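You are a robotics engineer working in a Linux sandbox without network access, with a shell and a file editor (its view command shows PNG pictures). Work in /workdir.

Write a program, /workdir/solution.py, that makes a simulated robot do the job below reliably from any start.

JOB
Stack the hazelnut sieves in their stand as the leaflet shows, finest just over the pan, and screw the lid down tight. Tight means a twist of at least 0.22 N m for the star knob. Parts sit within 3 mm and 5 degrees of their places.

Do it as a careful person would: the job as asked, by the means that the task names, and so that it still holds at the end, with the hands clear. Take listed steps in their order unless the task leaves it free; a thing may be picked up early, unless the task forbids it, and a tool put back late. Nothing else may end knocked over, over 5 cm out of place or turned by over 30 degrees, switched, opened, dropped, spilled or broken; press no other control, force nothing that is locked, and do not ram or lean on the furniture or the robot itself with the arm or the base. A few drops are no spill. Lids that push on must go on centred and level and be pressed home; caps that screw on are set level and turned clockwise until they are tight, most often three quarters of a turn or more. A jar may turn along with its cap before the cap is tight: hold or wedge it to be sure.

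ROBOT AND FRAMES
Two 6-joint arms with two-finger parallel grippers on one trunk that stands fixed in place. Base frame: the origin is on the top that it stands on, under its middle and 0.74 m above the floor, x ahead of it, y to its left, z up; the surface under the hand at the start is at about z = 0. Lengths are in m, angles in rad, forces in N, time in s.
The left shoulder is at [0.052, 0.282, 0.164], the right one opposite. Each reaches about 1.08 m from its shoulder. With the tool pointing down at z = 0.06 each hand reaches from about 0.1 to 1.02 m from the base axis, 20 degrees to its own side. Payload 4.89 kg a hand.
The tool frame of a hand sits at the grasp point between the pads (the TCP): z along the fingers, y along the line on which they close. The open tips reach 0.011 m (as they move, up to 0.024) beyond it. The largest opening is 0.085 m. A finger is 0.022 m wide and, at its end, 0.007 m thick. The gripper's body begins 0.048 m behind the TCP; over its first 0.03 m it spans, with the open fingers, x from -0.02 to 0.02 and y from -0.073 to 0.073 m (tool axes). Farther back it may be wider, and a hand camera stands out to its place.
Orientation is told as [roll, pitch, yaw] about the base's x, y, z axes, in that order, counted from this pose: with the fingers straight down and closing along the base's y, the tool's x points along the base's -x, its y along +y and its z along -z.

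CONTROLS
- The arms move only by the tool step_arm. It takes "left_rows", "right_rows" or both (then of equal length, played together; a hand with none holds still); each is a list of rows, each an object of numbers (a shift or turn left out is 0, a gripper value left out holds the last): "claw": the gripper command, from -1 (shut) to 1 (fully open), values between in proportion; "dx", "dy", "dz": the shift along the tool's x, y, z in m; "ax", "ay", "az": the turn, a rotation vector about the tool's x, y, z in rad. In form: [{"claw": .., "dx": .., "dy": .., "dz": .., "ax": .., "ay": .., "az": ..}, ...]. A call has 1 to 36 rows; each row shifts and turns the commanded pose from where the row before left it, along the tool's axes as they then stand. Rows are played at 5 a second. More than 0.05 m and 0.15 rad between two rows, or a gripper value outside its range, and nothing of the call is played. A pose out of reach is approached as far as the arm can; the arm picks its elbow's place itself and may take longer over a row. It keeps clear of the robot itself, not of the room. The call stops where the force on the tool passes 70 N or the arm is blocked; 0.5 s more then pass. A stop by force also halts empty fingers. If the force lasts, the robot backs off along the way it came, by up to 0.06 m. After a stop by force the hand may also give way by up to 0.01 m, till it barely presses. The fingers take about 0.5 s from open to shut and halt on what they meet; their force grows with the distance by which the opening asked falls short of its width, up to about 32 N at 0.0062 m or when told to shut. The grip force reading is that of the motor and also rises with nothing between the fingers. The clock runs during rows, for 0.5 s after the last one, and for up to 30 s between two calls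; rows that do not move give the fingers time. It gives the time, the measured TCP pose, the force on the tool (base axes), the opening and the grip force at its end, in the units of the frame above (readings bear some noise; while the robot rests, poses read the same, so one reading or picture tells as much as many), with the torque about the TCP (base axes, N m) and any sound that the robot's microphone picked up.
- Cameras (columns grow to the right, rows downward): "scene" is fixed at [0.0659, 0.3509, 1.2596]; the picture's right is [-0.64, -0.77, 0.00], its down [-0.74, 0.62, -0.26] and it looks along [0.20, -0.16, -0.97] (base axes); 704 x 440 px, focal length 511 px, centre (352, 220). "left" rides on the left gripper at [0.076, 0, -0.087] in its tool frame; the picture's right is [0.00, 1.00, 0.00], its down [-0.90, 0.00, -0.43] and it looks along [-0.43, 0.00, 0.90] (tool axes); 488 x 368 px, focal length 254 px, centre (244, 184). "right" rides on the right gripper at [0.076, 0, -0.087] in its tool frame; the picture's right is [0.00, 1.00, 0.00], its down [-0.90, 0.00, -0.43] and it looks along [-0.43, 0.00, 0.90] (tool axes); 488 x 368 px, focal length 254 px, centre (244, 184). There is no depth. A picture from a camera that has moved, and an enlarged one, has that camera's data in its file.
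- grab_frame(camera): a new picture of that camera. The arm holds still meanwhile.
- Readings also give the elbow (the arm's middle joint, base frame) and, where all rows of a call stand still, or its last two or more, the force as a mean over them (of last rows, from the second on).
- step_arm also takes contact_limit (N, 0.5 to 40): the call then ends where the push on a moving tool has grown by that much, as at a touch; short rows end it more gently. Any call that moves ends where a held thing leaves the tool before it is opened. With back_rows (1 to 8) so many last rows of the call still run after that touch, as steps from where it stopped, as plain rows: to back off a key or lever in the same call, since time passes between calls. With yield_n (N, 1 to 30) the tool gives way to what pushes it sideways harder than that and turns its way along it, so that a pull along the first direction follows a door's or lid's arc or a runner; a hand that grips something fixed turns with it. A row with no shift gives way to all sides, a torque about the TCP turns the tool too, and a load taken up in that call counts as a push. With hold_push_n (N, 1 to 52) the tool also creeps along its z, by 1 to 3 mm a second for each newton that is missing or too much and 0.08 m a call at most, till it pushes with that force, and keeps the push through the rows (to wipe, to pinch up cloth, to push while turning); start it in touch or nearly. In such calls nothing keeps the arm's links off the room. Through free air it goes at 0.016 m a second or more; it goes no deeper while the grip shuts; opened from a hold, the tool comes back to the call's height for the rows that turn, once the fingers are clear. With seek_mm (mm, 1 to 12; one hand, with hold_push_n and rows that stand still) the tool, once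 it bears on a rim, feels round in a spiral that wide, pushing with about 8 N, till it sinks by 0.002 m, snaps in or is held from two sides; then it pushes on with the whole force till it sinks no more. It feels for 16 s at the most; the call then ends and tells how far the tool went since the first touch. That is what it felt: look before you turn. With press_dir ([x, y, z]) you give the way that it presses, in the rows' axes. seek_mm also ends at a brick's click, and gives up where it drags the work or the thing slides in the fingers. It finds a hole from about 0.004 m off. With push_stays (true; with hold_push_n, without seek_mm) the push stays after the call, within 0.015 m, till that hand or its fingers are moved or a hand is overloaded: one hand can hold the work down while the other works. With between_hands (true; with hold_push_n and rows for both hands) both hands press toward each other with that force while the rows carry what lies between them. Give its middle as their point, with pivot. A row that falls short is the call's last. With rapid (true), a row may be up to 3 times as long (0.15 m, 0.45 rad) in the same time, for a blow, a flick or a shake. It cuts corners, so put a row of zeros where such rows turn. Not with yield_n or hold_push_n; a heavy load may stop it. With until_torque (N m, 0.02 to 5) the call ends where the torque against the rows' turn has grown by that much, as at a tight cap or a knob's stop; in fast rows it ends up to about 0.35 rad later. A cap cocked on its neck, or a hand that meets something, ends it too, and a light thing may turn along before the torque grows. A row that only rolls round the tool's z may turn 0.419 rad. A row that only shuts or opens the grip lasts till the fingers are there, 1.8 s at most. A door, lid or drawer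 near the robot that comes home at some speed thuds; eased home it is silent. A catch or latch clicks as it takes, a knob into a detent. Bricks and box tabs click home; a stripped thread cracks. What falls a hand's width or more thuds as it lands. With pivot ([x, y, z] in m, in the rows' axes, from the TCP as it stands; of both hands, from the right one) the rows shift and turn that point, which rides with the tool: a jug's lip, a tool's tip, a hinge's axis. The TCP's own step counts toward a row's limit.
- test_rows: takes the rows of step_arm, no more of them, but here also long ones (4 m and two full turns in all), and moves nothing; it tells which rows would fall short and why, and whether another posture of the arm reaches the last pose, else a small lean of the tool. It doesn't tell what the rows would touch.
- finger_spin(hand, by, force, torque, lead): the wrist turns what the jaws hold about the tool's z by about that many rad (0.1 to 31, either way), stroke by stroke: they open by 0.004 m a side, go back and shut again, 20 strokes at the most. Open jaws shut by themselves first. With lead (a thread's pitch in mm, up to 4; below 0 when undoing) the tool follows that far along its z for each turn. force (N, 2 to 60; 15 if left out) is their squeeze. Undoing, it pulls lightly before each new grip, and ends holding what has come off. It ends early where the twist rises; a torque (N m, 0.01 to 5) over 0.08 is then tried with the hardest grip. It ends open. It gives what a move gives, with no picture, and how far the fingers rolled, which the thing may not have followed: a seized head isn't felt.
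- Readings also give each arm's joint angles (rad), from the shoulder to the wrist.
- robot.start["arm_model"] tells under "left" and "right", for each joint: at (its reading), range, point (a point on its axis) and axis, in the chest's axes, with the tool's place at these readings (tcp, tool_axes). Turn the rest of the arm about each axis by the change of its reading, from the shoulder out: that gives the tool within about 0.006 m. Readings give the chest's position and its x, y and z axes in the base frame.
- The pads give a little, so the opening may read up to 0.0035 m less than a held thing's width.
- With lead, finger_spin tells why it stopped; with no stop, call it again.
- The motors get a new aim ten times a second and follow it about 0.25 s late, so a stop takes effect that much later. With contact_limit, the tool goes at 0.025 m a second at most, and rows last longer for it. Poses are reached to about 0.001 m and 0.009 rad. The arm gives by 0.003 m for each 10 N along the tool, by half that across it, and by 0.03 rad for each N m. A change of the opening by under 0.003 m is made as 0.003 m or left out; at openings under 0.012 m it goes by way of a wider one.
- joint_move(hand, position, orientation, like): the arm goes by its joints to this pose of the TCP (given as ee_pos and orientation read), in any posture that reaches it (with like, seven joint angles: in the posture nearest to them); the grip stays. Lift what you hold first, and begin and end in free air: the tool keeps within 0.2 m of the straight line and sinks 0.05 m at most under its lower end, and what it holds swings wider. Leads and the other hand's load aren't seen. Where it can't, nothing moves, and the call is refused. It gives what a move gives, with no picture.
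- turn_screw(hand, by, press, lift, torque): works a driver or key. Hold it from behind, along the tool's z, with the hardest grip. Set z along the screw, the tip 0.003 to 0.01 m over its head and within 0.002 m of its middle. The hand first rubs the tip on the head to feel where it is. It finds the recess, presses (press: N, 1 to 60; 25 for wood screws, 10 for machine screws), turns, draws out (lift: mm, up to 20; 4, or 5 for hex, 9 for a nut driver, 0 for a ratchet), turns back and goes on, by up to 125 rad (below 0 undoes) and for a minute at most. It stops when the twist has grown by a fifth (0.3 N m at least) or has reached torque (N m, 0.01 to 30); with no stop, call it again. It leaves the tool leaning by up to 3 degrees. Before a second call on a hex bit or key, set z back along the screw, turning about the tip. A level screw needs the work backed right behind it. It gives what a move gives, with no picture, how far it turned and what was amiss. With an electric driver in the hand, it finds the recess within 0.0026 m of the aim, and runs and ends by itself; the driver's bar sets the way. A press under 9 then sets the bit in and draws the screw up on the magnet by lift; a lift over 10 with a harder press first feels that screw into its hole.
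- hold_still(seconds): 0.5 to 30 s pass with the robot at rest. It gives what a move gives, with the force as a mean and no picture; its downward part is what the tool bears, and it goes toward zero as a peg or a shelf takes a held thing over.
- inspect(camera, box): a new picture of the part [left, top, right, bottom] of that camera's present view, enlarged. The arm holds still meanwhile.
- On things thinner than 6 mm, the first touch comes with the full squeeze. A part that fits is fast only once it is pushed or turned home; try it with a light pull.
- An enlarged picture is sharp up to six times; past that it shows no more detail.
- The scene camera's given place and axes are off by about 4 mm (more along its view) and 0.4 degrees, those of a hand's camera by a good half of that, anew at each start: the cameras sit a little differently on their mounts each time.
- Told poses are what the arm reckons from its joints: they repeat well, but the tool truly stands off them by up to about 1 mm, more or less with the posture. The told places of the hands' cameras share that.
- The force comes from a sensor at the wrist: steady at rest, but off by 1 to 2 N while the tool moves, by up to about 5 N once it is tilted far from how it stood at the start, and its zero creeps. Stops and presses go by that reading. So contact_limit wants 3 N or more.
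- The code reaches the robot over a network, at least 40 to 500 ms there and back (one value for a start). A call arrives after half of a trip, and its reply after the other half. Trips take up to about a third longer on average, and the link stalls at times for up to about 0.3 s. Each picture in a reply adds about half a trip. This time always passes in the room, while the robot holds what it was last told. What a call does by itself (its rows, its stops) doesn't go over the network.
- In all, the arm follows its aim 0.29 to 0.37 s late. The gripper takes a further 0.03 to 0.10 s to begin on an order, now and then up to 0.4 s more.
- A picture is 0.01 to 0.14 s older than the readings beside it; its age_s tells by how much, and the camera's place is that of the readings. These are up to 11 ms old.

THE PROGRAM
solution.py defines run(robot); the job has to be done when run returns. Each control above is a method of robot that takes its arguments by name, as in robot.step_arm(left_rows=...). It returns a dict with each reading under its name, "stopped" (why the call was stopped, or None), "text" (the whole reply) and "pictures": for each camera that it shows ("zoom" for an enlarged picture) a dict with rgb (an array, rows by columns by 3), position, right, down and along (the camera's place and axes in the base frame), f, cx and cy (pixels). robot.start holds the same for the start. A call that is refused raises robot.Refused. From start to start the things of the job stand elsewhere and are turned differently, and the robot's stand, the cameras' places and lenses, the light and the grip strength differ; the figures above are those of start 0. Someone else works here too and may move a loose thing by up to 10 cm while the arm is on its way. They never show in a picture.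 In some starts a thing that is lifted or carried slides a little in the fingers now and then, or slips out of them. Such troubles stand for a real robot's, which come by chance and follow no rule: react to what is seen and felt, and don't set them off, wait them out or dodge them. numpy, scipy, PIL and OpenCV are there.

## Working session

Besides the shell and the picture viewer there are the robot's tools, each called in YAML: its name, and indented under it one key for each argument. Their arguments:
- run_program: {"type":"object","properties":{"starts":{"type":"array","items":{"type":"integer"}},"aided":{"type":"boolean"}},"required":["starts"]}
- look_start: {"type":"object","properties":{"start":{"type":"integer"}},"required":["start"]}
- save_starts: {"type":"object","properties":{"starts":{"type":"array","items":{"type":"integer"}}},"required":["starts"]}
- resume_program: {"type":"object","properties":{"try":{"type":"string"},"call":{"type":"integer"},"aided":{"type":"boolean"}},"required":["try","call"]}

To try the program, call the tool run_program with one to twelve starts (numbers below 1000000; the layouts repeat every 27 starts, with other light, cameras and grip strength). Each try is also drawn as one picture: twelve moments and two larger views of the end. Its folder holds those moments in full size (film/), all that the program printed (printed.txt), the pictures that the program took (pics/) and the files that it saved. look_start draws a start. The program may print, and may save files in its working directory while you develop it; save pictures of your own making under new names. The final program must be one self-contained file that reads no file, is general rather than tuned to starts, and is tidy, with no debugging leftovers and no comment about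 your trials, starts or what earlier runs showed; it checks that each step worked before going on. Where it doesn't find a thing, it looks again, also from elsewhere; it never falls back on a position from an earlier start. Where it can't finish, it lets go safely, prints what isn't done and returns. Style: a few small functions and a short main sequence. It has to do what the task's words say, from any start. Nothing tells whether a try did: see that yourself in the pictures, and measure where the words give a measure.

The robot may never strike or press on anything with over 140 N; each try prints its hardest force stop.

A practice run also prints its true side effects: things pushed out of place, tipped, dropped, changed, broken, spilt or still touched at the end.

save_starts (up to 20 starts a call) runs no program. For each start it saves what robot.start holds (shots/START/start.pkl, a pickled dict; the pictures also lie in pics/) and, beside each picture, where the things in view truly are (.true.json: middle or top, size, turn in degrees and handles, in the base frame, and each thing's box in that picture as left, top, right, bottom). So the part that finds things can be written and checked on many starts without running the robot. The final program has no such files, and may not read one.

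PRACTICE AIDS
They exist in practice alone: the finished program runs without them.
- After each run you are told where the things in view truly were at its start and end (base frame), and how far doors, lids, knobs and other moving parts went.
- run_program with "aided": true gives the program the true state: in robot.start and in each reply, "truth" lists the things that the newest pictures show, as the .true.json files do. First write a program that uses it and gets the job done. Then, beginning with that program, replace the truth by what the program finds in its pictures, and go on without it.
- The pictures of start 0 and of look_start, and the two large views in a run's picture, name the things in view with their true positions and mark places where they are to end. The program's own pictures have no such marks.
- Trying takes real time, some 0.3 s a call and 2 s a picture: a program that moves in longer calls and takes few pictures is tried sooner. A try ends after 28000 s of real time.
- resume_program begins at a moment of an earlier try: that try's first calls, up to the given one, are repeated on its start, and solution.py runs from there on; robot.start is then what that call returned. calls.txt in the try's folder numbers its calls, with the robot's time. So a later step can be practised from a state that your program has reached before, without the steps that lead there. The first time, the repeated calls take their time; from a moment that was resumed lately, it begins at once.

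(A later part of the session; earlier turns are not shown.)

run_program:
  starts: [27,28,29,30,31,32,33,34,35,36,124,140]
  aided: true

```text
start 27: the program ran to its end; ended at 774 s after 417 calls; force stops 0; side effects: none; picture: runs/045_start27/film.png
truly, at the start (base frame, m): sieve pan middle [0.574, -0.33, 0.02], turned -96.0 degrees; red sieve middle [0.582, -0.018, 0.02], turned -130.0 degrees; yellow sieve middle [0.373, 0.525, 0.02], turned 171.0 degrees; green sieve middle [0.236, -0.158, 0.02], turned -18.0 degrees; blue sieve middle [0.201, 0.294, 0.02], turned -142.0 degrees; sieve lid middle [0.501, 0.282, 0.019], turned -92.0 degrees; star knob middle [0.289, -0.374, 0.01], turned 140.0 degrees; star knob middle [0.441, -0.333, 0.01], turned 149.0 degrees; leaflet middle [0.703, 0.456, 0.133], turned -92.0 degrees
truly, at the end (base frame, m): sieve pan middle [0.38, 0.07, 0.05], turned -22.0 degrees; red sieve middle [0.38, 0.07, 0.082], turned -129.0 degrees; yellow sieve middle [0.38, 0.071, 0.114], turned -43.0 degrees; green sieve middle [0.38, 0.071, 0.146], turned 56.0 degrees; blue sieve middle [0.38, 0.071, 0.178], turned -156.0 degrees; sieve lid middle [0.38, 0.071, 0.209], turned -90.0 degrees; star knob middle [0.38, 0.148, 0.223], turned 158.0 degrees; star knob middle [0.38, -0.008, 0.223], turned -151.0 degrees; leaflet middle [0.703, 0.456, 0.133], turned -92.0 degrees
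Trouble at step 3: provoked.
Trouble at step 4: it is not where it was.
The sieves are stacked and the lid is tight.

start 28: the program ran to its end; ended at 506 s after 251 calls; force stops 0; side effects: none; picture: runs/045_start28/film.png
truly, at the start (base frame, m): sieve pan middle [0.386, -0.251, 0.02], turned 176.0 degrees; red sieve middle [0.587, -0.186, 0.02], turned -32.0 degrees; yellow sieve middle [0.476, 0.435, 0.02], turned 87.0 degrees; green sieve middle [0.124, -0.149, 0.02], turned -24.0 degrees; blue sieve middle [0.275, 0.253, 0.02], turned 127.0 degrees; sieve lid middle [0.468, 0.205, 0.019], turned -86.0 degrees; star knob middle [0.35, -0.477, 0.01], turned 150.0 degrees; star knob middle [0.219, -0.006, 0.01], turned 22.0 degrees; leaflet middle [0.7, 0.217, 0.133], turned -93.0 degrees
truly, at the end (base frame, m): sieve pan middle [0.258, 0.002, 0.035], turned 129.0 degrees; red sieve middle [0.248, 0.002, 0.066], turned -90.0 degrees; yellow sieve middle [0.716, -0.34, 0.02], turned -84.0 degrees; green sieve middle [0.532, 0.026, 0.02], turned -140.0 degrees; blue sieve middle [0.398, -0.025, 0.058], turned -90.0 degrees; sieve lid middle [0.468, 0.205, 0.019], turned -86.0 degrees; star knob middle [0.35, -0.477, 0.01], turned 150.0 degrees; star knob middle [0.177, 0.004, 0.01], turned 125.0 degrees
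Trouble at step 5: provoked.
Trouble at step 2: it is not where it was.
Trouble at step 2: no hand has room to get there.
Trouble at step 2: no hand has room to get there.
Trouble at step 2: no hand has room to get there.
Trouble at step 2: no hand has room to get there.
Trouble at step 2: no hand has room to get there.
Trouble at step 2: no hand has room to get there.
Trouble at step 2: no hand has room to get there.
Trouble at step 2: no hand has room to get there.
Trouble at step 2: no hand has room to get there.
Trouble at step 2: no hand has room to get there.
Trouble at step 2: no hand has room to get there.
Trouble at step 2: no hand has room to get there.
Trouble at step 2: no hand has room to get there.
Trouble at step 2: no hand has room to get there.
Trouble at step 2: no hand has room to get there.
Trouble at step 2: no hand has room to get there.
Trouble at step 2: no hand has room to get there.
Trouble at step 2: no hand has room to get there.
Trouble at step 2: no hand has room to get there.
Trouble at step 2: no hand has room to get there.
Trouble at step 2: no hand has room to get there.
Trouble at step 2: no hand has room to get there.
Not done: the stack could not be built. Not in the stand: red, yellow, green, blue, lid, knob, knob. The lid is not known to be tight.

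start 29: the program ran to its end; ended at 4115 s after 2517 calls; force stops 1, the hardest at 130 N; side effects: none; picture: runs/045_start29/film.png
truly, at the start (base frame, m): sieve pan middle [0.411, -0.39, 0.02], turned -28.0 degrees; red sieve middle [0.476, -0.195, 0.02], turned 134.0 degrees; yellow sieve middle [0.411, 0.426, 0.02], turned -166.0 degrees; green sieve middle [0.206, -0.349, 0.02], turned 62.0 degrees; blue sieve middle [0.13, 0.121, 0.02], turned 144.0 degrees; sieve lid middle [0.409, 0.221, 0.019], turned 94.0 degrees; star knob middle [0.204, -0.142, 0.01], turned 22.0 degrees; star knob middle [0.26, -0.519, 0.01], turned -146.0 degrees; leaflet middle [0.661, 0.3, 0.133], turned -91.0 degrees
truly, at the end (base frame, m): sieve pan middle [0.295, -0.014, 0.058], turned 64.0 degrees; red sieve middle [0.441, -0.056, 0.039], turned -154.0 degrees; yellow sieve middle [0.453, -0.058, 0.069], turned -108.0 degrees; green sieve middle [0.206, -0.349, 0.02], turned 62.0 degrees; blue sieve middle [0.13, 0.121, 0.02], turned 144.0 degrees; sieve lid middle [0.409, 0.221, 0.019], turned 94.0 degrees; star knob middle [0.204, -0.142, 0.01], turned 22.0 degrees; star knob middle [0.26, -0.519, 0.01], turned -146.0 degrees; leaflet middle [0.661, 0.3, 0.133], turned -91.0 degrees
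Trouble at step 3: provoked.
Trouble at step 1: it is not where it was.
Trouble at step 1: it is not where it was.
Trouble at step 1: it is not where it was.
Trouble at step 1: it is not where it was.
Trouble at step 1: it is not where it was.
Trouble at step 1: it is not where it was.
Trouble at step 1: it is not where it was.
Trouble at step 1: it is not where it was.
Trouble at step 1: it is not where it was.
Trouble at step 1: it is not where it was.
Trouble at step 1: it is not where it was.
Trouble at step 1: it is not where it was.
Trouble at step 1: it is not where it was.
Trouble at step 1: it is not where it was.
Trouble at step 1: it is not where it was.
Trouble at step 1: it is not where it was.
Trouble at step 1: it is not where it was.
Trouble at step 1: it is not where it was.
Trouble at step 1: it is not where it was.
Trouble at step 1: it is not where it was.
Trouble at step 1: it is not where it was.
Trouble at step 1: it is not where it was.
Trouble at step 1: it is not where it was.
Not done: the stack could not be built. Not in the stand: pan, red, yellow, green, blue, lid, knob, knob. The lid is not known to be tight.
The hands may not be clear: no clear way for the right arm.

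start 30: the program ran to its end; ended at 4309 s after 2701 calls; force stops 0; side effects: none; picture: runs/045_start30/film.png
truly, at the start (base frame, m): sieve pan middle [0.417, -0.563, 0.02], turned -7.0 degrees; red sieve middle [0.651, -0.251, 0.02], turned 111.0 degrees; yellow sieve middle [0.242, 0.288, 0.02], turned -94.0 degrees; green sieve middle [0.351, -0.361, 0.02], turned -69.0 degrees; blue sieve middle [0.166, -0.07, 0.02], turned 12.0 degrees; sieve lid middle [0.489, 0.149, 0.019], turned -83.0 degrees; star knob middle [0.21, -0.432, 0.01], turned 55.0 degrees; star knob middle [0.166, -0.53, 0.01], turned -38.0 degrees
truly, at the end (base frame, m): 
 along as the tool got.
Trouble at step 2: the right arm did not arrive: stopped in row 11 (right hand): the force on the tool changed by as much as was asked; the commanded pose now lies on the row's line, as far along as the tool got.
Trouble at step 2: the right arm did not arrive: stopped in row 11 (right hand): the force on the tool changed by as much as was asked; the commanded pose now lies on the row's line, as far along as the tool got.
Trouble at step 2: the right arm did not arrive: stopped in row 11 (right hand): the force on the tool changed by as much as was asked; the commanded pose now lies on the row's line, as far along as the tool got.
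Trouble at step 2: the right arm did not arrive: stopped in row 11 (right hand): the force on the tool changed by as much as was asked; the commanded pose now lies on the row's line, as far along as the tool got.
Trouble at step 2: the right arm did not arrive: stopped in row 10 (right hand): the force on the tool changed by as much as was asked; the commanded pose now lies on the row's line, as far along as the tool got.
Trouble at step 2: the right arm did not arrive: stopped in row 12 (right hand): the force on the tool changed by as much as was asked; the commanded pose now lies on the row's line, as far along as the tool got.
Trouble at step 2: the right arm did not arrive: stopped in row 10 (right hand): the force on the tool changed by as much as was asked; the commanded pose now lies on the row's line, as far along as the tool got.
Trouble at step 2: the right arm did not arrive: stopped in row 11 (right hand): the force on the tool changed by as much as was asked; the commanded pose now lies on the row's line, as far along as the tool got.
Trouble at step 2: the right arm did not arrive: stopped in row 10 (right hand): the force on the tool changed by as much as was asked; the commanded pose now lies on the row's line, as far along as the tool got.
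Trouble at step 2: the right arm did not arrive: stopped in row 9 (right hand): the force on the tool changed by as much as was asked; the commanded pose now lies on the row's line, as far along as the tool got.
Trouble at step 2: the right arm did not arrive: stopped in row 9 (right hand): the force on the tool changed by as much as was asked; the commanded pose now lies on the row's line, as far along as the tool got.
Not done: the stack could not be built. Not in the stand: red, yellow, green, blue, lid, knob, knob. The lid is not known to be tight.

start 31: the program ran to its end; ended at 3540 s after 2397 calls; force stops 0; side effects: none; picture: runs/045_start31/film.png
truly, at the start (base frame, m): sieve pan middle [0.524, -0.065, 0.02], turned -103.0 degrees; red sieve middle [0.271, -0.292, 0.02], turned 70.0 degrees; yellow sieve middle [0.406, 0.683, 0.02], turned -153.0 degrees; green sieve middle [0.235, -0.048, 0.02], turned -81.0 degrees; blue sieve middle [0.573, 0.119, 0.02], turned 53.0 degrees; sieve lid middle [0.392, 0.41, 0.019], turned 162.0 degrees; star knob middle [0.266, 0.186, 0.01], turned 15.0 degrees; star knob middle [0.441, -0.207, 0.01], turned -50.0 degrees; leaflet middle [0.659, 0.494, 0.133], turned -86.0 degrees
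truly, at the end (base frame, m): sieve pan middle [0.465, 0.42, 0.033], turned 100.0 degrees; red sieve middle [0.497, 0.52, 0.041], turned 173.0 degrees; yellow sieve middle [0.406, 0.683, 0.02], turned -153.0 degrees; green sieve middle [0.235, -0.048, 0.02], turned -81.0 degrees; blue sieve middle [0.573, 0.119, 0.02], turned 53.0 degrees; sieve lid middle [0.392, 0.409, 0.019], turned 160.0 degrees; star knob middle [0.266, 0.186, 0.01], turned 15.0 degrees; star knob middle [0.441, -0.207, 0.01], turned -50.0 degrees; leaflet middle [0.659, 0.494, 0.133], turned -86.0 degrees
Trouble at step 2: provoked.
Trouble at step 1: it is not in sight.
Trouble at step 1: it is not in sight.
Trouble at step 1: it is not in sight.
Trouble at step 1: it is not in sight.
Trouble at step 1: it is not in sight.
Trouble at step 1: it is not in sight.
Trouble at step 1: it is not in sight.
Trouble at step 1: it is not in sight.
Trouble at step 1: it is not in sight.
Trouble at step 1: it is not in sight.
Trouble at step 1: it is not in sight.
Trouble at step 1: it is not in sight.
Trouble at step 1: the left arm refused: row 2 steps farther than a row can; nothing moved.
Trouble at step 1: it is not in sight.
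Trouble at step 1: it is not in sight.
Trouble at step 1: it is not in sight.
Trouble at step 1: it is not in sight.
Trouble at step 1: it is not in sight.
Trouble at step 1: it is not in sight.
Trouble at step 1: it is not in sight.
Trouble at step 1: it is not in sight.
Trouble at step 1: it is not in sight.
Trouble at step 1: it is not in sight.
Not done: the stack could not be built. Not in the stand: pan, red, yellow, green, blue, lid, knob, knob. The lid is not known to be tight.

start 32: the program ran to its end; ended at 650 s after 413 calls; force stops 0; side effects: none; picture: runs/045_start32/film.png
truly, at the start (base frame, m): sieve pan middle [0.378, -0.38, 0.02], turned -10.0 degrees; red sieve middle [0.601, 0.048, 0.02], turned 161.0 degrees; yellow sieve middle [0.369, 0.521, 0.02], turned -143.0 degrees; green sieve middle [0.233, -0.06, 0.02], turned 123.0 degrees; blue sieve middle [0.174, 0.167, 0.02], turned -80.0 degrees; sieve lid middle [0.483, 0.315, 0.019], turned -72.0 degrees; star knob middle [0.371, -0.102, 0.01], turned 49.0 degrees; star knob middle [0.42, -0.255, 0.01], turned 78.0 degrees; leaflet middle [0.7, 0.496, 0.133], turned -93.0 degrees
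truly, at the end (base frame, m): sieve pan middle [0.38, 0.12, 0.05], turned 64.0 degrees; red sieve middle [0.38, 0.12, 0.082], turned -140.0 degrees; yellow sieve middle [0.38, 0.12, 0.114], turned 114.0 degrees; green sieve middle [0.38, 0.12, 0.146], turned 62.0 degrees; blue sieve middle [0.38, 0.12, 0.178], turned -96.0 degrees; sieve lid middle [0.38, 0.12, 0.209], turned -90.0 degrees; star knob middle [0.38, 0.198, 0.223], turned 110.0 degrees; star knob middle [0.38, 0.042, 0.223], turned 105.0 degrees; leaflet middle [0.7, 0.496, 0.133], turned -93.0 degrees
Trouble at step 5: provoked.
The sieves are stacked and the lid is tight.

start 33: the program ran to its end; ended at 1015 s after 509 calls; force stops 0; side effects: none; picture: runs/045_start33/film.png
truly, at the start (base frame, m): sieve pan middle [0.421, -0.326, 0.02], turned 4.0 degrees; red sieve middle [0.601, -0.195, 0.02], turned -99.0 degrees; yellow sieve middle [0.446, 0.473, 0.02], turned 147.0 degrees; green sieve middle [0.251, -0.114, 0.02], turned 29.0 degrees; blue sieve middle [0.188, 0.074, 0.02], turned -118.0 degrees; sieve lid middle [0.428, 0.207, 0.019], turned -175.0 degrees; star knob middle [0.171, -0.369, 0.01], turned -125.0 degrees; star knob middle [0.259, -0.286, 0.01], turned -11.0 degrees; leaflet middle [0.703, 0.271, 0.133], turned -88.0 degrees
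truly, at the end (base frame, m): sieve pan middle [0.38, 0.02, 0.05], turned 63.0 degrees; red sieve middle [0.38, 0.021, 0.082], turned -88.0 degrees; yellow sieve middle [0.38, 0.021, 0.114], turned 27.0 degrees; green sieve middle [0.38, 0.02, 0.146], turned 41.0 degrees; blue sieve middle [0.38, 0.02, 0.178], turned -116.0 degrees; sieve lid middle [0.379, 0.02, 0.209], turned -90.0 degrees; star knob middle [0.38, 0.098, 0.223], turned 105.0 degrees; star knob middle [0.38, -0.058, 0.223], turned -34.0 degrees
Trouble at step 4: provoked.
The sieves are stacked and the lid is tight.

start 34: the program ran to its end; ended at 723 s after 460 calls; force stops 0; side effects: none; picture: runs/045_start34/film.png
truly, at the start (base frame, m): sieve pan middle [0.445, -0.354, 0.02], turned -173.0 degrees; red sieve middle [0.598, -0.039, 0.02], turned -135.0 degrees; yellow sieve middle [0.334, 0.367, 0.02], turned 180.0 degrees; green sieve middle [0.187, -0.233, 0.02], turned 85.0 degrees; blue sieve middle [0.185, 0.0, 0.02], turned -138.0 degrees; sieve lid middle [0.466, 0.181, 0.019], turned -110.0 degrees; star knob middle [0.419, -0.201, 0.01], turned 8.0 degrees; star knob middle [0.326, -0.23, 0.01], turned 98.0 degrees
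truly, at the end (base frame, m): sieve pan middle [0.38, -0.03, 0.05], turned 174.0 degrees; red sieve middle [0.379, -0.03, 0.082], turned -167.0 degrees; yellow sieve middle [0.38, -0.029, 0.114], turned 90.0 degrees; green sieve middle [0.38, -0.03, 0.146], turned 145.0 degrees; blue sieve middle [0.379, -0.03, 0.178], turned -138.0 degrees; sieve lid middle [0.379, -0.029, 0.209], turned -90.0 degrees; star knob middle [0.38, -0.108, 0.223], turned -40.0 degrees; star knob middle [0.38, 0.048, 0.223], turned 158.0 degrees; leaflet middle [0.699, 0.31, 0.133], turned -86.0 degrees
Trouble at step 2: it does not go down on its seat.
Trouble at step 2: provoked.
Trouble at step 2: it does not go down on its seat.
The sieves are stacked and the lid is tight.

start 35: the program ran to its end; ended at 3689 s after 2645 calls; force stops 0; side effects: none; picture: runs/045_start35/film.png
truly, at the start (base frame, m): sieve pan middle [0.569, -0.348, 0.02], turned 8.0 degrees; red sieve middle [0.566, -0.096, 0.02], turned 106.0 degrees; yellow sieve middle [0.314, 0.412, 0.02], turned -18.0 degrees; green sieve middle [0.145, -0.067, 0.02], turned 11.0 degrees; blue sieve middle [0.17, 0.161, 0.02], turned -164.0 degrees; sieve lid middle [0.512, 0.181, 0.019], turned -93.0 degrees; star knob middle [0.475, -0.234, 0.01], turned 145.0 degrees; star knob middle [0.384, -0.449, 0.01], turned -66.0 degrees
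truly, at the end (base frame, m): sieve pan middle [0.38, -0.031, 0.05], turned -110.0 degrees; red sieve middle [0.38, -0.031, 0.082], turned -34.0 degrees; yellow sieve middle [0.606, 0.073, 0.058], turned -77.0 degrees; green sieve middle [0.145, -0.067, 0.02], turned 11.0 degrees; blue sieve middle [0.17, 0.161, 0.02], turned -164.0 degrees; sieve lid middle [0.511, 0.183, 0.019], turned -94.0 degrees; star knob middle [0.475, -0.234, 0.01], turned 145.0 degrees; star knob middle [0.384, -0.449, 0.01], turned -66.0 degrees
Trouble at step 3: provoked.
Trouble at step 3: it is not in sight.
Trouble at step 3: it is not in sight.
Trouble at step 3: it is not in sight.
Trouble at step 3: it is not in sight.
Trouble at step 3: it is not in sight.
Trouble at step 3: it is not in sight.
Trouble at step 3: it is not in sight.
Trouble at step 3: it is not in sight.
Trouble at step 3: it is not in sight.
Trouble at step 3: it is not in sight.
Trouble at step 3: it is not in sight.
Trouble at step 3: it is not in sight.
Trouble at step 3: it is not in sight.
Trouble at step 3: it is not in sight.
Trouble at step 3: it is not in sight.
Trouble at step 3: it is not in sight.
Trouble at step 3: it is not in sight.
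Trouble at step 3: it is not in sight.
Trouble at step 3: it is not in sight.
Trouble at step 3: it is not in sight.
Trouble at step 3: it is not in sight.
Trouble at step 3: it is not in sight.
Trouble at step 3: it is not in sight.
Not done: the stack could not be built. Not in the stand: yellow, green, blue, lid, knob, knob. The lid is not known to be tight.

start 36: the program ran to its end; ended at 545 s after 363 calls; force stops 0; side effects: none; picture: runs/045_start36/film.png
truly, at the start (base frame, m): sieve pan middle [0.478, -0.265, 0.02], turned -153.0 degrees; red sieve middle [0.574, -0.018, 0.02], turned -48.0 degrees; yellow sieve middle [0.272, 0.35, 0.02], turned 44.0 degrees; green sieve middle [0.181, -0.17, 0.02], turned 57.0 degrees; blue sieve middle [0.202, 0.133, 0.02], turned 116.0 degrees; sieve lid middle [0.465, 0.247, 0.019], turned -79.0 degrees; star knob middle [0.334, -0.257, 0.01], turned -15.0 degrees; star knob middle [0.226, -0.379, 0.01], turned 74.0 degrees; leaflet middle [0.687, 0.333, 0.133], turned -91.0 degrees
truly, at the end (base frame, m): sieve pan middle [0.38, 0.02, 0.05], turned -94.0 degrees; red sieve middle [0.379, 0.02, 0.082], turned 29.0 degrees; yellow sieve middle [0.379, 0.02, 0.114], turned -98.0 degrees; green sieve middle [0.379, 0.02, 0.146], turned 157.0 degrees; blue sieve middle [0.38, 0.02, 0.178], turned 117.0 degrees; sieve lid middle [0.379, 0.021, 0.209], turned -90.0 degrees; star knob middle [0.38, 0.098, 0.223], turned 44.0 degrees; star knob middle [0.38, -0.058, 0.223], turned 98.0 degrees; leaflet middle [0.687, 0.333, 0.133], turned -91.0 degrees
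Trouble at step 4: provoked.
The sieves are stacked and the lid is tight.

start 124: the program ran to its end; ended at 728 s after 465 calls; force stops 1, the hardest at 1048 N; side effects: none; picture: runs/045_start124/film.png
truly, at the start (base frame, m): sieve pan middle [0.401, -0.401, 0.02], turned 33.0 degrees; red sieve middle [0.515, -0.101, 0.02], turned 149.0 degrees; yellow sieve middle [0.392, 0.4, 0.02], turned 110.0 degrees; green sieve middle [0.065, -0.242, 0.02], turned 52.0 degrees; blue sieve middle [0.209, 0.133, 0.02], turned -135.0 degrees; sieve lid middle [0.412, 0.142, 0.019], turned 117.0 degrees; star knob middle [0.297, -0.2, 0.01], turned -172.0 degrees; star knob middle [0.308, -0.262, 0.01], turned -97.0 degrees; leaflet middle [0.661, 0.252, 0.133], turned -90.0 degrees
truly, at the end (base frame, m): sieve pan middle [0.33, -0.08, 0.05], turned 177.0 degrees; red sieve middle [0.33, -0.08, 0.082], turned 109.0 degrees; yellow sieve middle [0.33, -0.079, 0.114], turned -47.0 degrees; green sieve middle [0.33, -0.079, 0.146], turned -107.0 degrees; blue sieve middle [0.33, -0.079, 0.178], turned -135.0 degrees; sieve lid middle [0.33, -0.079, 0.209], turned 90.0 degrees; star knob middle [0.33, -0.158, 0.223], turned 140.0 degrees; star knob middle [0.33, -0.002, 0.223], turned -136.0 degrees; leaflet middle [0.661, 0.252, 0.133], turned -90.0 degrees
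Trouble at step 4: provoked.
The sieves are stacked and the lid is tight.

start 140: the program ran to its end; ended at 569 s after 371 calls; force stops 0; side effects: none; picture: runs/045_start140/film.png
truly, at the start (base frame, m): sieve pan middle [0.378, -0.38, 0.02], turned -10.0 degrees; red sieve middle [0.601, 0.048, 0.02], turned 161.0 degrees; yellow sieve middle [0.369, 0.521, 0.02], turned -143.0 degrees; green sieve middle [0.233, -0.06, 0.02], turned 123.0 degrees; blue sieve middle [0.174, 0.167, 0.02], turned -80.0 degrees; sieve lid middle [0.483, 0.315, 0.019], turned -72.0 degrees; star knob middle [0.371, -0.102, 0.01], turned 49.0 degrees; star knob middle [0.42, -0.255, 0.01], turned 78.0 degrees; leaflet middle [0.7, 0.496, 0.133], turned -93.0 degrees
truly, at the end (base frame, m): sieve pan middle [0.38, 0.12, 0.05], turned 109.0 degrees; red sieve middle [0.379, 0.12, 0.082], turned -138.0 degrees; yellow sieve middle [0.38, 0.12, 0.114], turned 116.0 degrees; green sieve middle [0.379, 0.12, 0.146], turned 63.0 degrees; blue sieve middle [0.38, 0.12, 0.178], turned -37.0 degrees; sieve lid middle [0.38, 0.12, 0.209], turned -90.0 degrees; star knob middle [0.38, 0.198, 0.223], turned 104.0 degrees; star knob middle [0.38, 0.042, 0.223], turned 108.0 degrees; leaflet middle [0.7, 0.496, 0.133], turned -93.0 degrees
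Trouble at step 1: it is not where it was.
Trouble at step 5: provoked.
The sieves are stacked and the lid is tight.
```

```bash
cd /workdir; for d in runs/045_*; do echo == $d; grep -h "KICK\|PRINT\|STACKED\|Error\|LOST" $d/log.txt | cut -c1-300; done
```

```text
== runs/045_start124
 317.8 KICKED 15 [[0.448, -0.132, 0.036, 74.0, 18.0], [0.33, -0.08, 0.05, 133.0, 0.0], [0.326, -0.087, 0.098, -46.0, 18.0], [0.188, 0.008, 0.02, -31.0, 0.0]]
 318.9 PRINT Trouble at step 4: provoked.
 725.1 STACKED
 725.1 PRINT The sieves are stacked and the lid is tight.
== runs/045_start140
  90.9 PRINT Trouble at step 1: it is not where it was.
 359.6 KICKED 7 [[0.38, 0.12, 0.05, 109.0, 0.0], [0.379, 0.12, 0.082, -138.0, 0.0], [0.38, 0.12, 0.114, 116.0, 0.0], [0.379, 0.12, 0.146, 63.0, 0.0], [0.38, 0.118, 0.182, -71.0, 5.0]]
 360.8 PRINT Trouble at step 5: provoked.
 565.3 STACKED
 565.3 PRINT The sieves are stacked and the lid is tight.
== runs/045_start27
 371.2 KICKED 19 [[0.38, 0.07, 0.05, -22.0, 0.0], [0.38, 0.07, 0.082, -129.0, 0.0], [0.378, 0.069, 0.118, 92.0, 4.0]]
 372.7 PRINT Trouble at step 3: provoked.
 521.0 PRINT Trouble at step 4: it is not where it was.
 769.1 STACKED
 769.1 PRINT The sieves are stacked and the lid is tight.
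== runs/045_start28
 349.1 KICKED 2 [[0.258, 0.002, 0.035, 129.0, 17.0], [0.248, 0.002, 0.066, -90.0, 17.0], [0.715, -0.339, 0.021, -84.0, 1.0], [0.532, 0.026, 0.02, -140.0, 0.0], [0.4, -0.024, 0.058, -90.0, 0.0]]
 350.6 PRINT Trouble at step 5: provoked.
 394.3 PRINT Trouble at step 2: it is not where it was.
 408.9 PRINT Trouble at step 2: no hand has room to get there.
 413.8 PRINT Trouble at step 2: no hand has room to get there.
 418.1 PRINT Trouble at step 2: no hand has room to get there.
 422.9 PRINT Trouble at step 2: no hand has room to get there.
 427.1 PRINT Trouble at step 2: no hand has room to get there.
 431.4 PRINT Trouble at step 2: no hand has room to get there.
 435.6 PRINT Trouble at step 2: no hand has room to get there.
 439.8 PRINT Trouble at step 2: no hand has room to get there.
 444.1 PRINT Trouble at step 2: no hand has room to get there.
 448.2 PRINT Trouble at step 2: no hand has room to get there.
 452.5 PRINT Trouble at step 2: no hand has room to get there.
 456.7 PRINT Trouble at step 2: no hand has room to get there.
 460.7 PRINT Trouble at step 2: no hand has room to get there.
 464.9 PRINT Trouble at step 2: no hand has room to get there.
 469.2 PRINT Trouble at step 2: no hand has room to get there.
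 473.3 PRINT Trouble at step 2: no hand has room to get there.
 477.6 PRINT Trouble at step 2: no hand has room to get there.
 481.7 PRINT Trouble at step 2: no hand has room to get there.
 485.8 PRINT Trouble at step 2: no hand has room to get there.
 490.1 PRINT Trouble at step 2: no hand has room to get there.
 494.1 PRINT Trouble at step 2: no hand has room to get there.
 498.3 PRINT Trouble at step 2: no hand has room to get there.
 498.3 PRINT Not done: the stack could not be built. Not in the stand: red, yellow, green, blue, lid, knob, knob. The lid is not known to be tight.
== runs/045_start29
 219.9 KICKED 2 [[0.299, -0.016, 0.06, 63.0, 11.0], [0.338, -0.04, 0.097, -167.0, 9.0], [0.334, -0.036, 0.129, -117.0, 9.0]]
 221.2 PRINT Trouble at step 3: provoked.
 322.7 PRINT Trouble at step 1: it is not where it was.
 498.6 PRINT Trouble at step 1: it is not where it was.
 679.4 PRINT Trouble at step 1: it is not where it was.
 844.4 PRINT Trouble at step 1: it is not where it was.
1012.4 PRINT Trouble at step 1: it is not where it was.
1188.1 PRINT Trouble at step 1: it is not where it was.
1352.2 PRINT Trouble at step 1: it is not where it was.
1518.9 PRINT Trouble at step 1: it is not where it was.
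1690.3 PRINT Trouble at step 1: it is not where it was.
1865.4 PRINT Trouble at step 1: it is not where it was.
2038.2 PRINT Trouble at step 1: it is not where it was.
2212.8 PRINT Trouble at step 1: it is not where it was.
2397.6 PRINT Trouble at step 1: it is not where it was.
2574.3 PRINT Trouble at step 1: it is not where it was.
2752.0 PRINT Trouble at step 1: it is not where it was.
2931.3 PRINT Trouble at step 1: it is not where it was.
3108.9 PRINT Trouble at step 1: it is not where it was.
3283.1 PRINT Trouble at step 1: it is not where it was.
3442.5 PRINT Trouble at step 1: it is not where it was.
3606.8 PRINT Trouble at step 1: it is not where it was.
3777.9 PRINT Trouble at step 1: it is not where it was.
3947.2 PRINT Trouble at step 1: it is not where it was.
4111.2 PRINT Trouble at step 1: it is not where it was.
4111.2 PRINT Not done: the stack could not be built. Not in the stand: pan, red, yellow, green, blue, lid, knob, knob. The lid is not known to be tight.
4114.6 PRINT The hands may not be clear: no clear way for the right arm.
== runs/045_start30
 187.5 KICKED 0 [[0.503, -0.082, 0.035, -94.0, 17.0], [0.379, -0.127, 0.116, -117.0, 77.0]]
 188.8 PRINT Trouble at step 2: provoked.
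 346.1 PRINT Trouble at step 2: the right arm did not arrive: stopped in row 11 (right hand): the force on the tool changed by as much as was asked; the commanded pose now lies on the row's line, as far along as the tool got.
 525.8 PRINT Trouble at step 2: the right arm did not arrive: stopped in row 11 (right hand): the force on the tool changed by as much as was asked; the commanded pose now lies on the row's line, as far along as the tool got.
 706.3 PRINT Trouble at step 2: the right arm did not arrive: stopped in row 12 (right hand): the force on the tool changed by as much as was asked; the commanded pose now lies on the row's line, as far along as the tool got.
 884.5 PRINT Trouble at step 2: the right arm did not arrive: stopped in row 10 (right hand): the force on the tool changed by as much as was asked; the commanded pose now lies on the row's line, as far along as the tool got.
1067.9 PRINT Trouble at step 2: the right arm did not arrive: stopped in row 11 (right hand): the force on the tool changed by as much as was asked; the commanded pose now lies on the row's line, as far along as the tool got.
1247.7 PRINT Trouble at step 2: the right arm did not arrive: stopped in row 11 (right hand): the force on the tool changed by as much as was asked; the commanded pose now lies on the row's line, as far along as the tool got.
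1422.0 PRINT Trouble at step 2: the right arm did not arrive: stopped in row 11 (right hand): the force on the tool changed by as much as was asked; the commanded pose now lies on the row's line, as far along as the tool got.
1596.5 PRINT Trouble at step 2: the right arm did not arrive: stopped in row 11 (right hand): the force on the tool changed by as much as was asked; the commanded pose now lies on the row's line, as far along as the tool got.
1782.7 PRINT Trouble at step 2: the right arm did not arrive: stopped in row 11 (right hand): the force on the tool changed by as much as was asked; the commanded pose now lies on the row's line, as far along as the tool got.
1960.3 PRINT Trouble at step 2: the right arm did not arrive: stopped in row 12 (right hand): the force on the tool changed by as much as was asked; the commanded pose now lies on the row's line, as far along as the tool got.
2140.9 PRINT Trouble at step 2: the right arm did not arrive: stopped in row 11 (right hand): the force on the tool changed by as much as was asked; the commanded pose now lies on the row's line, as far along as the tool got.
2323.0 PRINT Trouble at step 2: the right arm did not arrive: stopped in row 11 (right hand): the force on the tool changed by as much as was asked; the commanded pose now lies on the row's line, as far along as the tool got.
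2506.4 PRINT Trouble at step 2: the right arm did not arrive: stopped in row 11 (right hand): the force on the tool changed by as much as was asked; the commanded pose now lies on the row's line, as far along as the tool got.
2688.3 PRINT Trouble at step 2: the right arm did not arrive: stopped in row 11 (right hand): the force on the tool changed by as much as was asked; the commanded pose now lies on the row's line, as far along as the tool got.
2870.6 PRINT Trouble at step 2: the right arm did not arrive: stopped in row 11 (right hand): the force on the tool changed by as much as was asked; the commanded pose now lies on the row's line, as far along as the tool got.
3055.6 PRINT Trouble at step 2: the right arm did not arrive: stopped in row 11 (right hand): the force on the tool changed by as much as was asked; the commanded pose now lies on the row's line, as far along as the tool got.
3236.8 PRINT Trouble at step 2: the right arm did not arrive: stopped in row 10 (right hand): the force on the tool changed by as much as was asked; the commanded pose now lies on the row's line, as far along as the tool got.
3419.4 PRINT Trouble at step 2: the right arm did not arrive: stopped in row 12 (right hand): the force on the tool changed by as much as was asked; the commanded pose now lies on the row's line, as far along as the tool got.
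3597.2 PRINT Trouble at step 2: the right arm did not arrive: stopped in row 10 (right hand): the force on the tool changed by as much as was asked; the commanded pose now lies on the row's line, as far along as the tool got.
3767.5 PRINT Trouble at step 2: the right arm did not arrive: stopped in row 11 (right hand): the force on the tool changed by as much as was asked; the commanded pose now lies on the row's line, as far along as the tool got.
3942.4 PRINT Trouble at step 2: the right arm did not arrive: stopped in row 10 (right hand): the force on the tool changed by as much as was asked; the commanded pose now lies on the row's line, as far along as the tool got.
4123.6 PRINT Trouble at step 2: the right arm did not arrive: stopped in row 9 (right hand): the force on the tool changed by as much as was asked; the commanded pose now lies on the row's line, as far along as the tool got.
4301.6 PRINT Trouble at step 2: the right arm did not arrive: stopped in row 9 (right hand): the force on the tool changed by as much as was asked; the commanded pose now lies on the row's line, as far along as the tool got.
4301.6 PRINT Not done: the stack could not be built. Not in the stand: red, yellow, green, blue, lid, knob, knob. The lid is not known to be tight.
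== runs/045_start31
 178.8 KICKED 0 [[0.368, 0.16, 0.058, 41.0, 8.0], [0.379, 0.157, 0.097, 97.0, 8.0]]
 180.0 PRINT Trouble at step 2: provoked.
 305.4 PRINT Trouble at step 1: it is not in sight.
 460.1 PRINT Trouble at step 1: it is not in sight.
 608.9 PRINT Trouble at step 1: it is not in sight.
 757.2 PRINT Trouble at step 1: it is not in sight.
 908.9 PRINT Trouble at step 1: it is not in sight.
1065.2 PRINT Trouble at step 1: it is not in sight.
1209.7 PRINT Trouble at step 1: it is not in sight.
1350.5 PRINT Trouble at step 1: it is not in sight.
1493.8 PRINT Trouble at step 1: it is not in sight.
1651.5 PRINT Trouble at step 1: it is not in sight.
1803.3 PRINT Trouble at step 1: it is not in sight.
1956.0 PRINT Trouble at step 1: it is not in sight.
2036.9    LOST None left [0.3797 0.2804 0.4997] -> [0.3797 0.2804 0.4997] 14 the left arm refused: row 2 steps farther than a row can; nothing moved
2036.9 PRINT Trouble at step 1: the left arm refused: row 2 steps farther than a row can; nothing moved.
2180.4 PRINT Trouble at step 1: it is not in sight.
2335.8 PRINT Trouble at step 1: it is not in sight.
2489.8 PRINT Trouble at step 1: it is not in sight.
2641.1 PRINT Trouble at step 1: it is not in sight.
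2792.5 PRINT Trouble at step 1: it is not in sight.
2943.3 PRINT Trouble at step 1: it is not in sight.
3095.6 PRINT Trouble at step 1: it is not in sight.
3244.2 PRINT Trouble at step 1: it is not in sight.
3385.5 PRINT Trouble at step 1: it is not in sight.
3525.6 PRINT Trouble at step 1: it is not in sight.
3525.6 PRINT Not done: the stack could not be built. Not in the stand: pan, red, yellow, green, blue, lid, knob, knob. The lid is not known to be tight.
== runs/045_start32
 433.1 KICKED 26 [[0.38, 0.12, 0.05, 64.0, 0.0], [0.38, 0.12, 0.082, -140.0, 0.0], [0.379, 0.119, 0.114, 114.0, 0.0], [0.379, 0.119, 0.146, 62.0, 0.0], [0.38, 0.118, 0.182, -81.0, 4.0]]
 434.4 PRINT Trouble at step 5: provoked.
 646.4 STACKED
 646.4 PRINT The sieves are stacked and the lid is tight.
== runs/045_start33
 414.7 KICKED 19 [[0.386, 0.018, 0.056, 74.0, 6.0], [0.382, 0.019, 0.088, -41.0, 6.0], [0.379, 0.021, 0.119, 47.0, 6.0], [0.375, 0.023, 0.151, 80.0, 6.0]]
 416.2 PRINT Trouble at step 4: provoked.
1010.3 STACKED
1010.3 PRINT The sieves are stacked and the lid is tight.
== runs/045_start34
 156.9 PRINT Trouble at step 2: it does not go down on its seat.
 315.9 KICKED 2 [[0.377, -0.026, 0.056, 180.0, 6.0], [0.379, -0.029, 0.087, 85.0, 6.0]]
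 317.1 PRINT Trouble at step 2: provoked.
 417.2 PRINT Trouble at step 2: it does not go down on its seat.
 720.1 STACKED
 720.1 PRINT The sieves are stacked and the lid is tight.
== runs/045_start35
 263.6 KICKED 10 [[0.369, -0.041, 0.057, 58.0, 8.0], [0.375, -0.034, 0.093, 148.0, 4.0], [0.374, -0.031, 0.156, -130.0, 70.0]]
 264.8 PRINT Trouble at step 3: provoked.
 507.3 PRINT Trouble at step 3: it is not in sight.
 656.5 PRINT Trouble at step 3: it is not in sight.
 803.8 PRINT Trouble at step 3: it is not in sight.
 952.6 PRINT Trouble at step 3: it is not in sight.
1101.3 PRINT Trouble at step 3: it is not in sight.
1241.3 PRINT Trouble at step 3: it is not in sight.
1377.6 PRINT Trouble at step 3: it is not in sight.
1514.7 PRINT Trouble at step 3: it is not in sight.
1660.9 PRINT Trouble at step 3: it is not in sight.
1806.3 PRINT Trouble at step 3: it is not in sight.
1948.1 PRINT Trouble at step 3: it is not in sight.
2095.9 PRINT Trouble at step 3: it is not in sight.
2237.5 PRINT Trouble at step 3: it is not in sight.
2384.7 PRINT Trouble at step 3: it is not in sight.
2530.9 PRINT Trouble at step 3: it is not in sight.
2679.3 PRINT Trouble at step 3: it is not in sight.
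2827.2 PRINT Trouble at step 3: it is not in sight.
2976.6 PRINT Trouble at step 3: it is not in sight.
3118.7 PRINT Trouble at step 3: it is not in sight.
3259.7 PRINT Trouble at step 3: it is not in sight.
3395.6 PRINT Trouble at step 3: it is not in sight.
3534.6 PRINT Trouble at step 3: it is not in sight.
3676.1 PRINT Trouble at step 3: it is not in sight.
3676.1 PRINT Not done: the stack could not be built. Not in the stand: yellow, green, blue, lid, knob, knob. The lid is not known to be tight.
== runs/045_start36
 238.6 KICKED 2 [[0.38, 0.02, 0.05, -93.0, 0.0], [0.381, 0.02, 0.082, 30.0, 0.0], [0.387, 0.02, 0.119, -38.0, 18.0], [0.377, 0.02, 0.149, 107.0, 18.0]]
 239.7 PRINT Trouble at step 4: provoked.
 541.5 STACKED
 541.5 PRINT The sieves are stacked and the lid is tight.
```

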